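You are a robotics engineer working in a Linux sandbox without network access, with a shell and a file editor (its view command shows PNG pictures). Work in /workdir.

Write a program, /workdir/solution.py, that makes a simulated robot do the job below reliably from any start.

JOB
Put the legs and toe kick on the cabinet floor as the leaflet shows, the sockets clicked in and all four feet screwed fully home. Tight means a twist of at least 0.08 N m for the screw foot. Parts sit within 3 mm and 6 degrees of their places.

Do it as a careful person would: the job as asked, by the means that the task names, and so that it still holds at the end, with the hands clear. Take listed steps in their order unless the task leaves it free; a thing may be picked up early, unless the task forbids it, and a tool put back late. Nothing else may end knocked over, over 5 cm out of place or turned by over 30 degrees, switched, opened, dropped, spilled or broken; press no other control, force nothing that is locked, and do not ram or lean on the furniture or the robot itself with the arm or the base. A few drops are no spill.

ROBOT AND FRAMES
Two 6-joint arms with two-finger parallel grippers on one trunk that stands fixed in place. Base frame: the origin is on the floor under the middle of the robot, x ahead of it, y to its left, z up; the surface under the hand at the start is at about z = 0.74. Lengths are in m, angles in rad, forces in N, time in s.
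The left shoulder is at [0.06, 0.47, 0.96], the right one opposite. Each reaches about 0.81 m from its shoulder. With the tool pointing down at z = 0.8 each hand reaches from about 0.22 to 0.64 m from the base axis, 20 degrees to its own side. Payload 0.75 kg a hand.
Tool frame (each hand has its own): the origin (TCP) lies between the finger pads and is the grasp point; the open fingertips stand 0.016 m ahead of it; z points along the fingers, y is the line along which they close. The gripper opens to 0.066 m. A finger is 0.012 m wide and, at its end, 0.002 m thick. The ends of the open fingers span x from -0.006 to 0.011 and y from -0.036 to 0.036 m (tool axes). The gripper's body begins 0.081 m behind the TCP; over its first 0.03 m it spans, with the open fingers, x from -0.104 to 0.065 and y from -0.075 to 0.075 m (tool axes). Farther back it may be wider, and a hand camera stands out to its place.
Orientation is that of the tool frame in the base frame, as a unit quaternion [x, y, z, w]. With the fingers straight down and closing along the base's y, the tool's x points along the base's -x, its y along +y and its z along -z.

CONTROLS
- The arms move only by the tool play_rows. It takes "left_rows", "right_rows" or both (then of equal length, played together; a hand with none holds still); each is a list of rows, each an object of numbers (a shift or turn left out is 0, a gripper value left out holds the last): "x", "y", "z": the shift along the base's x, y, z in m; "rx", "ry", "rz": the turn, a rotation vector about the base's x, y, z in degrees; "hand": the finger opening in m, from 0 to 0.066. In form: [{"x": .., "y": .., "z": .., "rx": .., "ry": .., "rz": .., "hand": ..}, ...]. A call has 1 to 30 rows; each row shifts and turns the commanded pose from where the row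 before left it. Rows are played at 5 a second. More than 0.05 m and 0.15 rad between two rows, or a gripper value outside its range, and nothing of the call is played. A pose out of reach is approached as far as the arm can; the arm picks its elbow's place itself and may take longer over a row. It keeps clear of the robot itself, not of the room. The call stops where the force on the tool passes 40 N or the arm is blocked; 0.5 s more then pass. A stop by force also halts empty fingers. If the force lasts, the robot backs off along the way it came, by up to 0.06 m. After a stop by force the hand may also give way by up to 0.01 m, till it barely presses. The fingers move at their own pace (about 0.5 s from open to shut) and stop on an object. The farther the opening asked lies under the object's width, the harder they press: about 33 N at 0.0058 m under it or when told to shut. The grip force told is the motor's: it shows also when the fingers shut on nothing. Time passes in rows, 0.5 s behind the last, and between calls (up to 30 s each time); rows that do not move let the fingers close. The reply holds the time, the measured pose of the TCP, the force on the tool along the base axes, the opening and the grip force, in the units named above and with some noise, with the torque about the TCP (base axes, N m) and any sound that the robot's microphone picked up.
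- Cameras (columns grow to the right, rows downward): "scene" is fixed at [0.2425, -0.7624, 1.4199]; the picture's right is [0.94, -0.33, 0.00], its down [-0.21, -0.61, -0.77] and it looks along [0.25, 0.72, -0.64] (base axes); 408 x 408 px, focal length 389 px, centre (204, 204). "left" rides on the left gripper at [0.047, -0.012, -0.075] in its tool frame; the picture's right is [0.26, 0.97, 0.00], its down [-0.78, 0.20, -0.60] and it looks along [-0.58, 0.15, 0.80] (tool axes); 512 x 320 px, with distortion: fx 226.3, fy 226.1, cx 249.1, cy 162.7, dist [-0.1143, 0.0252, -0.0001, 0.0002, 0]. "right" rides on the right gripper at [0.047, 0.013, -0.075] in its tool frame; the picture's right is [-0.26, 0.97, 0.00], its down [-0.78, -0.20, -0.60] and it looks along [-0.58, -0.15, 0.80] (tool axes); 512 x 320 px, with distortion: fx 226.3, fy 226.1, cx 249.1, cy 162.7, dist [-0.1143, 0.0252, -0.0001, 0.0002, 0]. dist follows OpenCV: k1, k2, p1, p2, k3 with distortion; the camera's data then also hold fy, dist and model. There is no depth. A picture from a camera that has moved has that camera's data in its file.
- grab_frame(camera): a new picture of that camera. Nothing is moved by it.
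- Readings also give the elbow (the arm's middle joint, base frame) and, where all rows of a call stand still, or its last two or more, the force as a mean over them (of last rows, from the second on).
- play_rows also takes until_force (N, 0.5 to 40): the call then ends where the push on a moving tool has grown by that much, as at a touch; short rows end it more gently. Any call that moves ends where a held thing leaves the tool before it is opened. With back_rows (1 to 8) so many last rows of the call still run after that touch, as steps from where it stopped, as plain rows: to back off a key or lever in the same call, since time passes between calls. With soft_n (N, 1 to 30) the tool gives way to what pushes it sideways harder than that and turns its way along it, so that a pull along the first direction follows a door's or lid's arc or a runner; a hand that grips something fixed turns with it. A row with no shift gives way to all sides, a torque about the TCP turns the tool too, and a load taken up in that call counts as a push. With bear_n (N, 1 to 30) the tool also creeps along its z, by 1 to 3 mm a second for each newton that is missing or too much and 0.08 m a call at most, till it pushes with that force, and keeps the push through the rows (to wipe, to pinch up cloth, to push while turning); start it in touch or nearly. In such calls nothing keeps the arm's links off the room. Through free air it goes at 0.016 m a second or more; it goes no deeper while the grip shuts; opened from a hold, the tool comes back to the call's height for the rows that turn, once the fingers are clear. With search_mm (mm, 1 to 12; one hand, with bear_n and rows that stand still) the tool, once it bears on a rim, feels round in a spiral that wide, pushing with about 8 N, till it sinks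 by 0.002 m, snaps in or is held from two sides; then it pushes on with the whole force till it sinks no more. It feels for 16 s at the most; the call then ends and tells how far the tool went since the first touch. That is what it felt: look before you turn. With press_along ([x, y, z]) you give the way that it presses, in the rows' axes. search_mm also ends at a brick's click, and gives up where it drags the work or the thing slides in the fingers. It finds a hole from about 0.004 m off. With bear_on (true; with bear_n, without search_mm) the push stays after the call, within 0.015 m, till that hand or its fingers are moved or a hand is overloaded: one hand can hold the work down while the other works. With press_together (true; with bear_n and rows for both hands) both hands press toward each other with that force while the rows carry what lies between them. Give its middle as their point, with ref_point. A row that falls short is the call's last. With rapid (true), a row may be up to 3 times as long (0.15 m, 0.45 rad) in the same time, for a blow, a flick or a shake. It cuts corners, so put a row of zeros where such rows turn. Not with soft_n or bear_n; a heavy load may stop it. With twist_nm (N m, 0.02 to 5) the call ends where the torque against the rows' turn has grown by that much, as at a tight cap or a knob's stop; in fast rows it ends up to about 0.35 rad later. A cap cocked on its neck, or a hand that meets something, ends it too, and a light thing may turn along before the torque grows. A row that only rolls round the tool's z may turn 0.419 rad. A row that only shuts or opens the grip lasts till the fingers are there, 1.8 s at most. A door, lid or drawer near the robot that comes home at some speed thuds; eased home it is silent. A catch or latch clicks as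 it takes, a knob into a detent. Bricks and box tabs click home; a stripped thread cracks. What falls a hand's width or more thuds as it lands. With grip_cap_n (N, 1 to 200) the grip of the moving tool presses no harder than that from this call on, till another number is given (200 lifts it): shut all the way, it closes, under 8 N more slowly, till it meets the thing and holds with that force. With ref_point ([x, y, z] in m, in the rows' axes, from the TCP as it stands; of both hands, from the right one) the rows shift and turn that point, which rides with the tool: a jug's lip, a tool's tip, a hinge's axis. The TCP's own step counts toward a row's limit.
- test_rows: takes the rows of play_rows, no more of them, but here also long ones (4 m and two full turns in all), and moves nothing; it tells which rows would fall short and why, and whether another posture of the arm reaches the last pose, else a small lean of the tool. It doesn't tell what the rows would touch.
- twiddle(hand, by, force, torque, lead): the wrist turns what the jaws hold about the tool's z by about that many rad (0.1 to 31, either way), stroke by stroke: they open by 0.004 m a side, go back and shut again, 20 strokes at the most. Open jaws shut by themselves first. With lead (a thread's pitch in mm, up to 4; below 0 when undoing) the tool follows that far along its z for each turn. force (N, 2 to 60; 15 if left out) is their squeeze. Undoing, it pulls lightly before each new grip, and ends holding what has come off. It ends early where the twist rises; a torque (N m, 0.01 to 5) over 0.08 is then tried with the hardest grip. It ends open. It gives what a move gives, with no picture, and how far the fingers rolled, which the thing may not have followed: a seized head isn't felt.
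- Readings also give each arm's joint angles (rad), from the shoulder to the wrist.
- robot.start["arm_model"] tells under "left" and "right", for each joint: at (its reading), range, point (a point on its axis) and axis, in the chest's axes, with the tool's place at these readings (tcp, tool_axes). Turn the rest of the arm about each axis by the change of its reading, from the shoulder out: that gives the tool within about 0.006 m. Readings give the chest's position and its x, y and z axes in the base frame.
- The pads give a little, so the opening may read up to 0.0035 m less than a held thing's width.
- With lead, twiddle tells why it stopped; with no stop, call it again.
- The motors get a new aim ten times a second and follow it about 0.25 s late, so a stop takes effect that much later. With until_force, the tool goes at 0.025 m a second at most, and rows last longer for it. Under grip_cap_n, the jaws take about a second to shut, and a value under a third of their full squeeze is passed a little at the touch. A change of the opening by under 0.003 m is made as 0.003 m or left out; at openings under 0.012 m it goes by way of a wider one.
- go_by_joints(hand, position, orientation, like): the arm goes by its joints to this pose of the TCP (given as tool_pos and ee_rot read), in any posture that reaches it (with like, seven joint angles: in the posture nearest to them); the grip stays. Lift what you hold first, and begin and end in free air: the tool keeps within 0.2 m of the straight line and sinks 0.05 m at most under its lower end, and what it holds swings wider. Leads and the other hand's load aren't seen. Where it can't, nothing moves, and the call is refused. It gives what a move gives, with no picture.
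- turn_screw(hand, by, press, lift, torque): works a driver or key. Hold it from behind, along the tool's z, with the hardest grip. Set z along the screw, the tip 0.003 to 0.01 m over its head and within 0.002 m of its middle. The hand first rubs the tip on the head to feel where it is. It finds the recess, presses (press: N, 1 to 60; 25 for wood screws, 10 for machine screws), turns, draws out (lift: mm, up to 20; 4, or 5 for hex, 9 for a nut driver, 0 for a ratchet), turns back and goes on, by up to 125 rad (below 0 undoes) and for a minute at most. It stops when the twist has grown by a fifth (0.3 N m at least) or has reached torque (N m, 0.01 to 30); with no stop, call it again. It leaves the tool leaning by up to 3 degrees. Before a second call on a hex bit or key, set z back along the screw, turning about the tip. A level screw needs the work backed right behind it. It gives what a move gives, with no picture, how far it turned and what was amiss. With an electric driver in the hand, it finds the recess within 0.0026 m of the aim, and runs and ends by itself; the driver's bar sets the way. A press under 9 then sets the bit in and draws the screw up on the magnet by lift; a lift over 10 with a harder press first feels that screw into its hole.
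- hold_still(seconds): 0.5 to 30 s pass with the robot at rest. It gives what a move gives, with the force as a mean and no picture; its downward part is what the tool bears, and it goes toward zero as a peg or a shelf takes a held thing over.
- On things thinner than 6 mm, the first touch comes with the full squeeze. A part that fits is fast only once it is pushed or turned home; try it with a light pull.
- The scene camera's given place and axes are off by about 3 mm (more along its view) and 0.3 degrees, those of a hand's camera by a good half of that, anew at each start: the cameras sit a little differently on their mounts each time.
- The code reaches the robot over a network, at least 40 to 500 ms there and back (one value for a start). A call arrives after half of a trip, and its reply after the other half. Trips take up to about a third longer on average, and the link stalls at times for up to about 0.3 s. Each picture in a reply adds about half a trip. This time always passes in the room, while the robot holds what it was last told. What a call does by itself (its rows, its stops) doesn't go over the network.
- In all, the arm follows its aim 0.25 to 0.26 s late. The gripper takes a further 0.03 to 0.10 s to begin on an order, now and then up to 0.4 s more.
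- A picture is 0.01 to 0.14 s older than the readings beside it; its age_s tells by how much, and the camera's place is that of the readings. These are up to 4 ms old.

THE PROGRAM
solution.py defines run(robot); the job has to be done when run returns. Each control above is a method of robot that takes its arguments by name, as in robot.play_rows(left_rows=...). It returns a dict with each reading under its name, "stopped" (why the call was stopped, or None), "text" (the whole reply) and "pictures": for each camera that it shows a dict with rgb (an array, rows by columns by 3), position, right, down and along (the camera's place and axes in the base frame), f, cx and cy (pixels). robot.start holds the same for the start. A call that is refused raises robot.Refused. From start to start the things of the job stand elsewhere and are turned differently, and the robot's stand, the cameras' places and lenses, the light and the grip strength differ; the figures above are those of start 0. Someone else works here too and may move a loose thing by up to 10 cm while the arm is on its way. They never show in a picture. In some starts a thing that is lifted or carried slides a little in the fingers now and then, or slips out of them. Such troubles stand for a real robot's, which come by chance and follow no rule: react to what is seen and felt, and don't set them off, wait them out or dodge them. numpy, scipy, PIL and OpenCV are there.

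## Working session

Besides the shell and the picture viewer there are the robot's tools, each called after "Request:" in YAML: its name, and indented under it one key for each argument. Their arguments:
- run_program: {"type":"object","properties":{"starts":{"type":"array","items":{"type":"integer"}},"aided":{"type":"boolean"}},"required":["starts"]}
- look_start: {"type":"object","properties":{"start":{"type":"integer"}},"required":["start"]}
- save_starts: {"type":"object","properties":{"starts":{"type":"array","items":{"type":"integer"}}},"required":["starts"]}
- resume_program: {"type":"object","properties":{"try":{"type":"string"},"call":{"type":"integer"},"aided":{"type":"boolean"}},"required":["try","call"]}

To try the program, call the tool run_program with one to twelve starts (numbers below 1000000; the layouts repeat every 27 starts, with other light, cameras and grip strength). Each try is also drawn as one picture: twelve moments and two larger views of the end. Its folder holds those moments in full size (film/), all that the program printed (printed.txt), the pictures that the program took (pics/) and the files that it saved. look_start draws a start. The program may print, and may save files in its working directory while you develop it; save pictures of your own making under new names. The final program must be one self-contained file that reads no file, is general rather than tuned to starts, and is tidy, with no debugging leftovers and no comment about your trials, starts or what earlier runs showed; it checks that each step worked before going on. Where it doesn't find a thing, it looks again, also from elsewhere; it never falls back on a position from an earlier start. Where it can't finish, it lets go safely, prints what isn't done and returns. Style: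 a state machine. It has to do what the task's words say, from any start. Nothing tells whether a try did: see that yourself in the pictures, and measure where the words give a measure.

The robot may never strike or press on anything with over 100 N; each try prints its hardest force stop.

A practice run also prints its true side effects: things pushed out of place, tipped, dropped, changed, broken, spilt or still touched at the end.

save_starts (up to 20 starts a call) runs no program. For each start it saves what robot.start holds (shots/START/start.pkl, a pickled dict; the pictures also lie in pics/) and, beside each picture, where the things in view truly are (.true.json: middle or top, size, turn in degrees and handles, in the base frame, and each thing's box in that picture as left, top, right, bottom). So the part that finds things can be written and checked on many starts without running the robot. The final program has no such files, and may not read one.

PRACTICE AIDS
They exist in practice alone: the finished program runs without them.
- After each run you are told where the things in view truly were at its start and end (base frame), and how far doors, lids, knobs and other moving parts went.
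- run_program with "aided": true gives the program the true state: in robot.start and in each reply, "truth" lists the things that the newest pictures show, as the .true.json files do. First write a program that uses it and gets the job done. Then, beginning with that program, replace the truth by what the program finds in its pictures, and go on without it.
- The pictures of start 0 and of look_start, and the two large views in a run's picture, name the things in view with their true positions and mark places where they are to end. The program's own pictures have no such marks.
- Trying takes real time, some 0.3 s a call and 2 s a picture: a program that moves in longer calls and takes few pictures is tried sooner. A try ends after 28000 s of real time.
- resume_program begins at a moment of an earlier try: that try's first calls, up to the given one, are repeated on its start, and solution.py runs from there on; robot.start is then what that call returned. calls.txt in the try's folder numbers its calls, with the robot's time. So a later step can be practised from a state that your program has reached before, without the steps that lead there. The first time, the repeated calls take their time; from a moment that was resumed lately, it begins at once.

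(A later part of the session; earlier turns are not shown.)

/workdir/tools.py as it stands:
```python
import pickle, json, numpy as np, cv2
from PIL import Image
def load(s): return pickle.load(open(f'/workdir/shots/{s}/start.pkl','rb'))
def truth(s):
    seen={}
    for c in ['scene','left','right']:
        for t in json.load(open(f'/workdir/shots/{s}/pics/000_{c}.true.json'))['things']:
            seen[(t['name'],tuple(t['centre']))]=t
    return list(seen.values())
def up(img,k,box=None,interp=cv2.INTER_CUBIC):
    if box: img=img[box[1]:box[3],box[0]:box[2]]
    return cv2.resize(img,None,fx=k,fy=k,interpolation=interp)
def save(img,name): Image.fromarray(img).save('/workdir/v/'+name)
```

```bash
cd /workdir && cat plansim.py; cat dev/ps.sh; cat lay.py | head -30
```

```text
import glob,sys,time
from tools import *
np.set_printoptions(precision=3,suppress=True,linewidth=190)
exec(compile(''.join(open(f).read() for f in sorted(glob.glob('/workdir/src/*.py'))),'src','exec'))
class Sim(Job):
    def __init__(s,n):
        class R: start=load(n); Refused=KeyError
        super().__init__(R); s.log=[]; sc=s.scene
        T=truth(n)
        if n%27==20: T=T+[dict(name='cabinet leg',centre=[.45,.5,0],yaw=0)]
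        for t in T:
            p=upright(*t['centre'][:2],yaw=np.radians(t['yaw']))
            if t['name']=='cabinet floor': sc.floor=Thing(FLOOR,p)
            elif t['name']=='toe kick': sc.kick=Thing(KICK,p@Pose([0,-.026,0]))
            else: sc.loose.append(Thing({'cabinet leg':LEG,'leg socket':SOCKET,'screw foot':FOOT}[t['name']],Pose(p.p)))
        f=sc.floor.pose; sc.rack=Thing(Shape("rack", [Box([0, -0.16, 0], [0.09, 0.16, 0.03])]), upright((f@FLOOR.skin)[:,0].max() + 0.002, f.p[1]))
        s.state=State.SOCKETS; e=json.load(open('/workdir/dev/edges.json'))[str(n%27)]-.003; sc.table=Box([e,-.62,0],[1,.52,2])
        for a in s.arms: a.adrift=False; a.follow=(lambda a:lambda path,**k:setattr(a,'q',path[-1]))(a)
    def go(s,a,p): a.q=a.chain.solve(p)
    def q2(s,a,p): q=a.chain.solve(p)[2]; return ' q%.2f!K'%q if q<.8 else ''
    def pick(s,a,t,tool):
        s.use(a); s.travel(a,over(tool)); s.scene.loose.remove(t); a.carried=Thing(t.shape,tool.inverse@t.pose); s.go(a,tool.shifted(.02*UP)); s.log.append(a.name[0].upper()+t.shape.name[0]+('%d'%round(np.degrees(np.pi-tool.lean)) if tool.lean<3 else '')+s.q2(a,tool))
    def set_down(s,a,tool,place):
        s.travel(a,tool.shifted(.02*UP)); s.scene.loose.append(Thing(a.carried.shape,place)); a.carried=None; s.go(a,over(tool)); s.log[-1]+='>(%d,%d)'%tuple(np.round(place.p[:2]*100))
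    def insert(s,arm,hole):
        scene, part = s.scene, arm.carried.shape
        seat, depth = scene.seat(part, hole), SEAT_DEPTH[part]
        cost, tool = best_turn(arm, scene.floor.pose @ seat, arm.carried.pose.inverse, scene.things(but_hole=hole),scene.floor.pose.R @ unit(HOLES[hole]))
        assert cost<np.inf,s.log
        s.travel(arm, tool.shifted((depth + 0.018) * UP)); scene.placed.add((part,hole)); arm.carried=None; s.go(arm,over(tool)); s.log[-1]+='.%d'%hole
    def screw(s,a,h): s.scene.tight.add(h)
    def lead_floor(s,a,h,g,way):
        s.use(a); s.travel(a,over(s.scene.floor.pose@g)); s.scene.floor.pose=way[-1]; s.go(a,over(way[-1]@g)); s.log.append('%sFLOOR(%d,%d,%d)'%(a.name[0].upper(),*np.round(way[-1].p[:2]*100),np.degrees(way[-1].yaw)))
    def pick_kick(s,a,g,held):
        s.use(a); t=s.scene.kick.pose@g; s.travel(a,over(t)); s.scene.kick=None; a.carried=Thing(KICK,held.inverse); s.go(a,t.shifted(.03*UP))
        s.log.append('%sKICK[s%d t%d l%d %s]'%(a.name[0].upper(),g.p[0]*1e3,np.degrees(np.arcsin(held.R[0,2])),round(np.degrees(np.arcsin(g.R[2,1]))),s.q2(a,t)))
    def slide_kick(s,a,g,held,way):
        s.use(a); s.travel(a,over(s.scene.kick.pose@g)); s.scene.kick.pose=way[-1]; s.go(a,over(way[-1]@held)); s.log.append('%sKSLIDE[l%d]>(%d,%d)'%(a.name[0].upper(),round(np.degrees(np.arcsin(g.R[2,1]))),*np.round(way[-1].p[:2]*100))+s.q2(a,way[0]@g))
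    def stand_kick(s,a,place):
        t=place@a.carried.pose.inverse; s.travel(a,t.shifted(.06*UP)); a.carried=None; s.scene.kick=Thing(KICK,place); s.go(a,over(t)); s.log[-1]+='>(%d,%d,%d)'%(*np.round(place.p[:2]*100),np.degrees(place.yaw))
    def hang_kick(s,a):
        t=s.scene.floor.pose@KICK_SEAT@a.carried.pose.inverse; s.travel(a,t.shifted(.065*UP)); a.carried=None; s.scene.kick_hung=s.scene.kick_down=True; s.go(a,over(t)); s.log[-1]+='HUNG'
    def on_check(s): return State.DONE
    def on_recover(s): s.log.append('FAIL'); return State.DONE
if __name__=='__main__':
    for n in map(int,sys.argv[1:]):
        t0=time.time(); j=Sim(n); j.MOST_STEPS=45; j.run(); print(n,'%.0fs'%(time.time()-t0),' '.join(j.log) if 'FAIL' in j.log or len(sys.argv)<4 else '%d ops '%len(j.log)+' '.join(l for l in j.log if 'K' in l or 'FL' in l),flush=True)
#!/bin/bash
cd /workdir; export OMP_NUM_THREADS=1 OPENBLAS_NUM_THREADS=1
python plansim.py $(seq 0 2 26) > /tmp/p0.txt 2>&1 & python plansim.py $(seq 1 2 25) > /tmp/p1.txt 2>&1; wait; sort -n /tmp/p0.txt /tmp/p1.txt | cut -c1-260 | sed 's/KICK.s0 t0 l0 .HUNG//'
from tools import *
import sys
def rz(a): return np.array([[np.cos(a),-np.sin(a)],[np.sin(a),np.cos(a)]])
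ims=[]
S=400
def P(x,y): return (int((0.62-y)*S),int((0.9-x)*S))
for s in range(27):
    im=np.full((int(.72*S),int(1.24*S),3),255,np.uint8)
    for sg in(1,-1): cv2.circle(im,P(.06,.47*sg),int(.58*S),(200,200,255),1)
    for t in truth(s):
        c=np.array(t['centre'][:2]); n=t['name']
        if n in('cabinet floor','toe kick','leaflet'):
            R=rz(np.radians(t['yaw'])); h=np.array(t['size'][:2])/2
            q=[P(*(c+R@(h*k))) for k in([1,1],[1,-1],[-1,-1],[-1,1])]; cv2.polylines(im,[np.array(q)],True,(150,90,0),1)
            if n=='cabinet floor':
                for k in [[-.11,-.05],[.11,-.05],[-.11,.08],[.11,.08]]: cv2.circle(im,P(*(c+R@k)),6,(255,0,0) if k[1]<0 else (0,0,0),1)
            if n=='toe kick':
                cv2.line(im,P(*(c+R@[-.152,-.026])),P(*(c+R@[.152,-.026])),(255,0,0),2)
        else: cv2.circle(im,P(*c),int(t['size'][0]/2*S),{'cabinet leg':(0,0,255),'leg socket':(0,0,0),'screw foot':(0,160,0)}.get(n,(255,0,255)),-1)
    cv2.line(im,P(.24,-.62),P(.24,.62),(0,0,0),1)
    cv2.putText(im,str(s),(5,20),0,.7,(0,0,0),2); cv2.rectangle(im,(0,0),(im.shape[1]-1,im.shape[0]-1),(100,100,100),1); ims.append(im)
ims.append(ims[0]*0)
save(np.vstack([np.hstack(ims[i:i+4]) for i in range(0,28,4)]),'a.png')
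```

```bash
cd /workdir; ls; wc -l src/*; cat mk.py; cat dev/ps.sh; cat plansim.py
```

```text
dev
exp
lay.py
mk.py
off.py
pics
plansim.py
runs
sheet.py
shots
solution.py
src
src_bak1
src_bak2
src_bak3
src_bak4
start0
tools.py
v
   124 src/10_geometry.py
   230 src/20_shapes.py
   286 src/40_arm.py
   244 src/50_vision.py
   166 src/55_finders.py
   400 src/60_plan.py
   503 src/70_skills.py
   224 src/80_job.py
  2177 total
"""mk.py [clean] [resume=RUN:CALL] [stop=expr] [v] [extra=file]"""
import sys,glob
o=dict(a.split('=',1) if '=' in a else (a,'1') for a in sys.argv[1:])
s='\n\n'.join(open(f).read().strip('\n')+'\n' for f in sorted(glob.glob('/workdir/src/*.py')))
if 'clean' not in o:
    r=o.get('resume'); r=r and [(x.split(':')[0],int(x.split(':')[1])) for x in r.split(',')]
    s+='\nRESUME=%r\nVERBOSE=%r\nSTOP=lambda job:%s\n'%(r,'v' in o,o.get('stop','False'))
    s+='TRACED="pick set_down insert push_home check_seated screw stroke lead_floor slide_kick pick_kick stand_kick hang_kick seat_kick watch_kick check_kick is_home take_stock read_scene approach".split()\n'
    s+='QUIET="fit_floor fit_carried fit_part fit_raised_kick fit_kick ring_rise kick_miss spot_kick settle lower".split()\n'
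    s+='DROP=%s\n'%o.get('drop','None')
    if 'extra' in o: s+=open(o['extra']).read()
    s+=open('/workdir/dev/harness.py').read()
open('/workdir/solution.py','w').write(s)
#!/bin/bash
cd /workdir; export OMP_NUM_THREADS=1 OPENBLAS_NUM_THREADS=1
python plansim.py $(seq 0 2 26) > /tmp/p0.txt 2>&1 & python plansim.py $(seq 1 2 25) > /tmp/p1.txt 2>&1; wait; sort -n /tmp/p0.txt /tmp/p1.txt | cut -c1-260 | sed 's/KICK.s0 t0 l0 .HUNG//'
import glob,sys,time
from tools import *
np.set_printoptions(precision=3,suppress=True,linewidth=190)
exec(compile(''.join(open(f).read() for f in sorted(glob.glob('/workdir/src/*.py'))),'src','exec'))
class Sim(Job):
    def __init__(s,n):
        class R: start=load(n); Refused=KeyError
        super().__init__(R); s.log=[]; sc=s.scene
        T=truth(n)
        if n%27==20: T=T+[dict(name='cabinet leg',centre=[.45,.5,0],yaw=0)]
        for t in T:
            p=upright(*t['centre'][:2],yaw=np.radians(t['yaw']))
            if t['name']=='cabinet floor': sc.floor=Thing(FLOOR,p)
            elif t['name']=='toe kick': sc.kick=Thing(KICK,p@Pose([0,-.026,0]))
            else: sc.loose.append(Thing({'cabinet leg':LEG,'leg socket':SOCKET,'screw foot':FOOT}[t['name']],Pose(p.p)))
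        f=sc.floor.pose; sc.rack=Thing(Shape("rack", [Box([0, -0.16, 0], [0.09, 0.16, 0.03])]), upright((f@FLOOR.skin)[:,0].max() + 0.002, f.p[1]))
        s.state=State.SOCKETS; e=json.load(open('/workdir/dev/edges.json'))[str(n%27)]-.003; sc.table=Box([e,-.62,0],[1,.52,2])
        for a in s.arms: a.adrift=False; a.follow=(lambda a:lambda path,**k:setattr(a,'q',path[-1]))(a)
    def go(s,a,p): a.q=a.chain.solve(p)
    def q2(s,a,p): q=a.chain.solve(p)[2]; return ' q%.2f!K'%q if q<.8 else ''
    def pick(s,a,t,tool):
        s.use(a); s.travel(a,over(tool)); s.scene.loose.remove(t); a.carried=Thing(t.shape,tool.inverse@t.pose); s.go(a,tool.shifted(.02*UP)); s.log.append(a.name[0].upper()+t.shape.name[0]+('%d'%round(np.degrees(np.pi-tool.lean)) if tool.lean<3 else '')+s.q2(a,tool))
    def set_down(s,a,tool,place):
        s.travel(a,tool.shifted(.02*UP)); s.scene.loose.append(Thing(a.carried.shape,place)); a.carried=None; s.go(a,over(tool)); s.log[-1]+='>(%d,%d)'%tuple(np.round(place.p[:2]*100))
    def insert(s,arm,hole):
        scene, part = s.scene, arm.carried.shape
        seat, depth = scene.seat(part, hole), SEAT_DEPTH[part]
        cost, tool = best_turn(arm, scene.floor.pose @ seat, arm.carried.pose.inverse, scene.things(but_hole=hole),scene.floor.pose.R @ unit(HOLES[hole]))
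        assert cost<np.inf,s.log
        s.travel(arm, tool.shifted((depth + 0.018) * UP)); scene.placed.add((part,hole)); arm.carried=None; s.go(arm,over(tool)); s.log[-1]+='.%d'%hole
    def screw(s,a,h): s.scene.tight.add(h)
    def lead_floor(s,a,h,g,way):
        s.use(a); s.travel(a,over(s.scene.floor.pose@g)); s.scene.floor.pose=way[-1]; s.go(a,over(way[-1]@g)); s.log.append('%sFLOOR(%d,%d,%d)'%(a.name[0].upper(),*np.round(way[-1].p[:2]*100),np.degrees(way[-1].yaw)))
    def pick_kick(s,a,g,held):
        s.use(a); t=s.scene.kick.pose@g; s.travel(a,over(t)); s.scene.kick=None; a.carried=Thing(KICK,held.inverse); s.go(a,t.shifted(.03*UP))
        s.log.append('%sKICK[s%d t%d l%d %s]'%(a.name[0].upper(),g.p[0]*1e3,np.degrees(np.arcsin(held.R[0,2])),round(np.degrees(np.arcsin(g.R[2,1]))),s.q2(a,t)))
    def slide_kick(s,a,g,held,way):
        s.use(a); s.travel(a,over(s.scene.kick.pose@g)); s.scene.kick.pose=way[-1]; s.go(a,over(way[-1]@held)); s.log.append('%sKSLIDE[l%d]>(%d,%d)'%(a.name[0].upper(),round(np.degrees(np.arcsin(g.R[2,1]))),*np.round(way[-1].p[:2]*100))+s.q2(a,way[0]@g))
    def stand_kick(s,a,place):
        t=place@a.carried.pose.inverse; s.travel(a,t.shifted(.06*UP)); a.carried=None; s.scene.kick=Thing(KICK,place); s.go(a,over(t)); s.log[-1]+='>(%d,%d,%d)'%(*np.round(place.p[:2]*100),np.degrees(place.yaw))
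    def hang_kick(s,a):
        t=s.scene.floor.pose@KICK_SEAT@a.carried.pose.inverse; s.travel(a,t.shifted(.065*UP)); a.carried=None; s.scene.kick_hung=s.scene.kick_down=True; s.go(a,over(t)); s.log[-1]+='HUNG'
    def on_check(s): return State.DONE
    def on_recover(s): s.log.append('FAIL'); return State.DONE
if __name__=='__main__':
    for n in map(int,sys.argv[1:]):
        t0=time.time(); j=Sim(n); j.MOST_STEPS=45; j.run(); print(n,'%.0fs'%(time.time()-t0),' '.join(j.log) if 'FAIL' in j.log or len(sys.argv)<4 else '%d ops '%len(j.log)+' '.join(l for l in j.log if 'K' in l or 'FL' in l),flush=True)
```

```bash
cd /workdir; cat src/10_geometry.py src/20_shapes.py
```

```text
"""Fit four sockets, four legs, the toe kick and four screw feet to the cabinet floor.

The hand cameras find the things, and the floor's known outline serves to calibrate the arms.
A state machine (class Job) then works through the leaflet's steps and checks each of them.
Units are metres, radians and newtons; poses are in the base frame unless named otherwise.
"""
from contextlib import suppress
from enum import Enum, auto
from functools import lru_cache, partial
from itertools import islice, product

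import cv2
import numpy as np
from scipy.optimize import least_squares
from scipy.spatial.transform import Rotation

TABLE = 0.74
UP = np.array([0.0, 0.0, 1.0])
DOWN = np.diag([-1.0, 1.0, -1.0])


class Trouble(Exception):
    """A step did not work; the state machine takes stock and tries again."""


# ---------------------------------------------------------------- poses

def rot_x(angle):
    c, s = np.cos(angle), np.sin(angle)
    return np.array([[1, 0, 0], [0, c, -s], [0, s, c]])


def rot_y(angle):
    c, s = np.cos(angle), np.sin(angle)
    return np.array([[c, 0, s], [0, 1, 0], [-s, 0, c]])


def rot_z(angle):
    c, s = np.cos(angle), np.sin(angle)
    return np.array([[c, -s, 0], [s, c, 0], [0, 0, 1]])


def matrix_of(turn):
    return cv2.Rodrigues(np.array(turn, float))[0]


def turn_of(matrix):
    return Rotation.from_matrix(matrix).as_rotvec()


def length(vectors):
    return np.linalg.norm(vectors, axis=-1)


def unit(vectors):
    return vectors / np.maximum(length(vectors), 1e-12)[..., None]


def wrap(angle):
    return (angle + np.pi) % (2 * np.pi) - np.pi


def circle(count):
    """Level unit vectors, evenly spread."""
    angles = np.arange(count) * 2 * np.pi / count
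    return np.c_[np.cos(angles), np.sin(angles), np.zeros(count)]


def both_ways(values):
    return np.union1d(values, np.negative(values))


def lattice(*axes):
    """All combinations of the values given for each coordinate."""
    return np.stack(np.meshgrid(*axes, indexing="ij"), -1).reshape(-1, len(axes)).astype(float)


class Pose:
    """A place p and an orientation R; `pose @ x` carries another pose or points along."""

    def __init__(self, p, R=np.eye(3)):
        self.p, self.R = np.array(p, float), R

    def __matmul__(self, other):
        if isinstance(other, Pose):
            return Pose(self @ other.p, self.R @ other.R)
        return np.asarray(other) @ self.R.T + self.p

    @property
    def inverse(self):
        return Pose(-self.R.T @ self.p, self.R.T)

    @property
    def yaw(self):
        return np.arctan2(self.R[1, 0], self.R[0, 0])

    @property
    def lean(self):
        """Angle between the own z axis and the vertical."""
        return np.arccos(np.clip(self.R[2, 2], -1, 1))

    def shifted(self, shift):
        return Pose(self.p + shift, self.R)

    def nudged(self, twist):
        """Shifted by twist[:3] and turned about its own origin by twist[3:]."""
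        return Pose(self.p + twist[:3], matrix_of(twist[3:]) @ self.R)

    def way_to(self, other):
        return np.r_[other.p - self.p, turn_of(other.R @ self.R.T)]


def upright(x, y, z=TABLE, yaw=0.0):
    return Pose([x, y, z], rot_z(yaw))


def level(pose):
    return upright(*pose.p[:2], yaw=pose.yaw)


def stands(pose):
    return pose.lean < 0.001


# ---------------------------------------------------------------- shapes

class Cylinder:
    def __init__(self, radius, low, high, x=0.0, y=0.0):
        self.radius, self.half = radius, (high - low) / 2
        self.middle = np.array([x, y, (low + high) / 2])
        levels = np.linspace(-self.half, self.half, 2 + int(self.half / 0.008))
        self.skin = np.vstack([self.middle + circle(16) * radius + z * UP for z in levels])

    def shifted(self, shift):
        x, y, z = self.middle + shift
        return Cylinder(self.radius, z - self.half, z + self.half, x, y)

    def distance(self, points):
        d = points - self.middle
        return box_distance(np.stack([length(d[..., :2]) - self.radius, abs(d[..., 2]) - self.half], -1))

    def crossed(self, eye, rays):
        """Which of the rays from the eye meet the solid."""
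        eye = eye - self.middle
        square = (rays[:, :2] ** 2).sum(1) + 1e-18
        nearest = -(rays[:, :2] @ eye[:2]) / square
        room = nearest ** 2 - (eye[:2] @ eye[:2] - self.radius ** 2) / square
        chord = np.sqrt(np.maximum(room, 0))
        caps = (np.array([[-self.half], [self.half]]) - eye[2]) / (rays[:, 2] + 1e-12)
        return np.maximum(nearest - chord, caps.min(0)) < np.minimum(nearest + chord, caps.max(0))

    def edges(self, eye):
        """Points of the silhouette, their tangents and directions that lead out of the solid."""
        eye, around, found = eye - self.middle, circle(48), []
        for sign in (-1, 1):
            rim = around * self.radius + sign * self.half * UP
            keep = (around @ eye > self.radius) != (sign * eye[2] > self.half)
            found.append((rim[keep], np.cross(UP, around[keep]), around[keep] + sign * UP))
        if length(eye[:2]) > 1.05 * self.radius:
            levels = np.arange(0.002 - self.half, self.half - 0.001, 0.003)[:, None]
            for sign in (-1, 1):
                out = rot_z(sign * np.arccos(self.radius / length(eye[:2]))) @ unit(eye * [1, 1, 0])
                side = out * self.radius + levels * UP
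                found.append((side, 0 * side + UP, 0 * side + out))
        points, tangents, outward = map(np.vstack, zip(*found))
        return points + self.middle, tangents, outward


class Box:
    def __init__(self, low, high):
        self.middle, self.half = np.add(low, high) / 2, np.subtract(high, low) / 2
        self.skin = self.middle + lattice(*[np.linspace(-h, h, 2 + int(h / 0.01)) for h in self.half])

    def distance(self, points):
        return box_distance(abs(points - self.middle) - self.half)

    def crossed(self, eye, rays):
        walls = (np.array([-self.half, self.half])[:, None] + self.middle - eye) / (rays + 1e-12)
        return walls.min(0).max(1) < walls.max(0).min(1)

    def edges(self, eye, faces=(1,)):
        """The edges of which the eye sees so many faces: 1 for the silhouette, 2 for the creases."""
        eye, axes, found = eye - self.middle, np.eye(3), []
        for along, first, second in product(range(3), (-1, 1), (-1, 1)):
            i, j = (along + 1) % 3, (along + 2) % 3
            if sum([first * eye[i] > self.half[i], second * eye[j] > self.half[j]]) in faces:
                out = first * axes[i] + second * axes[j]
                steps = np.arange(0.003 - self.half[along], self.half[along] - 0.002, 0.004)[:, None]
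                edge = out * self.half + steps * axes[along]
                found.append((edge, 0 * edge + axes[along], 0 * edge + out))
        points, tangents, outward = map(np.vstack, zip(*found))
        return points + self.middle, tangents, outward


def box_distance(beyond):
    """Signed distance, from how far a point lies beyond each pair of faces."""
    return length(np.maximum(beyond, 0)) + np.minimum(beyond.max(-1), 0)


def across(eye, points, tangents, outward):
    """For edge points, the outward direction square to both the edge and the line of sight."""
    normals = unit(np.cross(tangents, points - eye))
    return np.where((normals * outward).sum(1, keepdims=True) < 0, -normals, normals)


class Shape:
    """A union of boxes and upright cylinders, with its origin at the bottom."""

    def __init__(self, name, pieces, grip_width=0.0, ribs=0.0):
        self.name, self.pieces, self.grip_width = name, pieces, grip_width
        self.ribs = ribs   # how far the true outline strays from that of the pieces
        self.skin = np.vstack([piece.skin for piece in pieces])
        self.height = self.skin[:, 2].max()
        self.radius = length(self.skin[:, :2]).max()

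    def distance(self, points):
        return np.min([piece.distance(points) for piece in self.pieces], 0)

    def covers(self, eye, points):
        return np.any([piece.crossed(eye, points - eye) for piece in self.pieces], 0)

    def outline(self, eye):
        """The silhouette as seen from the eye: points and outward normals."""
        points, tangents, outward = map(np.vstack, zip(*[piece.edges(eye) for piece in self.pieces]))
        normals = across(eye, points, tangents, outward)
        free = ~self.covers(eye, points + 0.0007 * normals)
        return points[free], normals[free]


HOLES = np.array([[-0.11, -0.05, 0], [0.11, -0.05, 0], [-0.11, 0.08, 0], [0.11, 0.08, 0]])
FLOOR_HALF = np.array([0.152, 0.12, 0.0])
FLOOR_THICKNESS = 0.018
HOLE_RADIUS = 0.0146


class FloorShape(Shape):
    """The floor, told by the edges of its top face and of the black pieces on it; its FRONT edge lies toward -y."""

    def __init__(self, black=()):
        super().__init__("cabinet floor", [Box(-FLOOR_HALF, FLOOR_HALF + FLOOR_THICKNESS * UP)])
        self.black = black and Shape("fittings", black)
        points, outward = [], []
        for sign in (-1, 1):
            for side, out in ((lattice(np.arange(-0.146, 0.147, 0.004), [sign * FLOOR_HALF[1]], [0]), [0, sign, 0]),
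                              (lattice([sign * FLOOR_HALF[0]], np.arange(-0.114, 0.115, 0.004), [0]), [sign, 0, 0])):
                points.append(side)
                outward.append(0 * side + out)
        for hole in HOLES:
            points.append(hole + HOLE_RADIUS * circle(32))
            outward.append(-circle(32))
        self.rim, self.outward = np.vstack(points) + FLOOR_THICKNESS * UP, np.vstack(outward)

    def outline(self, eye):
        """Points and normals that lead from light to dark."""
        normals = across(eye, self.rim, np.cross(UP, self.outward), self.outward)
        if not self.black:
            return self.rim, normals
        free = ~self.black.covers(eye, self.rim + 0.003 * normals) & ~self.black.covers(eye, self.rim)
        points, outward = self.black.outline(eye)
        return np.vstack([self.rim[free], points]), np.vstack([normals[free], -outward])


class Part(Shape):
    """A small round part: (radius, low, high) steps along its axis, and a bore in its top."""

    def __init__(self, name, steps, bore, grip_height, ribs=0.0):
        super().__init__(name, [Cylinder(*step) for step in steps], 2 * steps[-1][0], ribs)
        self.bore, self.grip_height = bore, grip_height

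    def outline(self, eye):
        points, normals = super().outline(eye)
        if self.bore and eye[2] > self.height:
            rim = self.bore * circle(32) + self.height * UP
            points = np.vstack([points, rim])
            normals = np.vstack([normals, across(eye, rim, np.cross(UP, circle(32)), circle(32))])
        return points, normals


class Board(Shape):
    """The toe kick's board alone, told by all of its edges."""

    def outline(self, eye):
        edges = self.pieces[0].edges(eye, faces=(1, 2))
        free = ~RINGS.covers(eye, edges[0])
        return edges[0][free], across(eye, *edges)[free]


class Rings(Shape):
    """The toe kick's rings alone, as far as they are clear of the board."""

    def outline(self, eye):
        points, normals = super().outline(eye)
        free = (points[:, 1] > 0.02) & ((eye[1] > 0) | ~BOARD.covers(eye, points + 0.001 * normals))
        return points[free], normals[free]


class Taper:
    """The hull between two sets of corners; it only serves as something that moves."""

    def __init__(self, first, second):
        self.skin = np.linspace(first, second, 7).reshape(-1, 3)


def fingers(opening):
    """Blade and knuckle of both fingers, in the tool frame."""
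    def section(half_width, inner, outer, z, sign):
        return lattice([-half_width, 0, half_width], sign * (opening / 2 + np.array([inner, outer])), [z])

    return [Taper(section(*first, sign), section(*second, sign)) for sign in (-1, 1) for first, second in (
        ((0.0065, 0.0005, 0.0027, 0.0172), (0.021, 0.002, 0.021, -0.045)),
        ((0.027, 0.002, 0.024, -0.046), (0.027, 0.002, 0.024, -0.08)))]


@lru_cache
def hand_shape(opening):
    return Shape("hand", fingers(opening) + [
        Box([-0.025, -0.075, -0.1], [0.025, 0.075, -0.078]), Box([0.03, -0.035, -0.095], [0.065, 0.035, -0.072]),
        Box([-0.104, -0.025, -0.14], [-0.03, 0.025, -0.095]), Box([-0.04, -0.029, -0.23], [0.04, 0.029, -0.1])])


class Thing:
    """A shape at a pose."""

    def __init__(self, shape, pose):
        self.shape, self.pose = shape, pose

    @property
    def skin(self):
        return self.pose @ self.shape.skin

    def distance(self, points):
        return self.shape.distance(self.pose.inverse @ points)


RING_OFFSET, RING_LOW, RING_HIGH = 0.0365, 0.044, 0.058

FLOOR = FloorShape()
SOCKET = Part("socket", [(0.014, 0, 0.010), (0.028, 0.010, 0.015), (0.020, 0.015, 0.041)], 0.0165, 0.040)
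LEG = Part("leg", [(0.016, 0, 0.085)], 0.0125, 0.070)
FOOT = Part("foot", [(0.011, 0, 0.018), (0.0224, 0.018, 0.034)], 0, 0.033, ribs=0.0013)
PARTS = (SOCKET, LEG, FOOT)
BOARD = Board("board", [Box([-0.152, -0.006, 0], [0.152, 0.006, 0.082])])
RINGS = Rings("ring", [Cylinder(0.0215, RING_LOW, RING_HIGH, x, RING_OFFSET) for x in HOLES[:2, 0]], 0.043)
KICK = Shape("toe kick", BOARD.pieces + RINGS.pieces, 0.012)

# Where each kind of part ends up, over its hole in the floor's frame, and how deep it goes in.
SEAT_HEIGHT = {SOCKET: 0.008, LEG: 0.023, FOOT: 0.099}
SEAT_DEPTH = {SOCKET: 0.010, LEG: 0.026, FOOT: 0.009}
THREAD_LENGTH, THREAD_TURN = 0.009, 6 * np.pi
KICK_SEAT = Pose([0, HOLES[0, 1] - RING_OFFSET, FLOOR_THICKNESS])
KICK_RISE = SEAT_HEIGHT[LEG] + LEG.height - FLOOR_THICKNESS - RING_LOW   # where its rings leave the legs
RING_MOUTHS = np.array([[x, RING_OFFSET, RING_LOW] for x in HOLES[:2, 0]])
```

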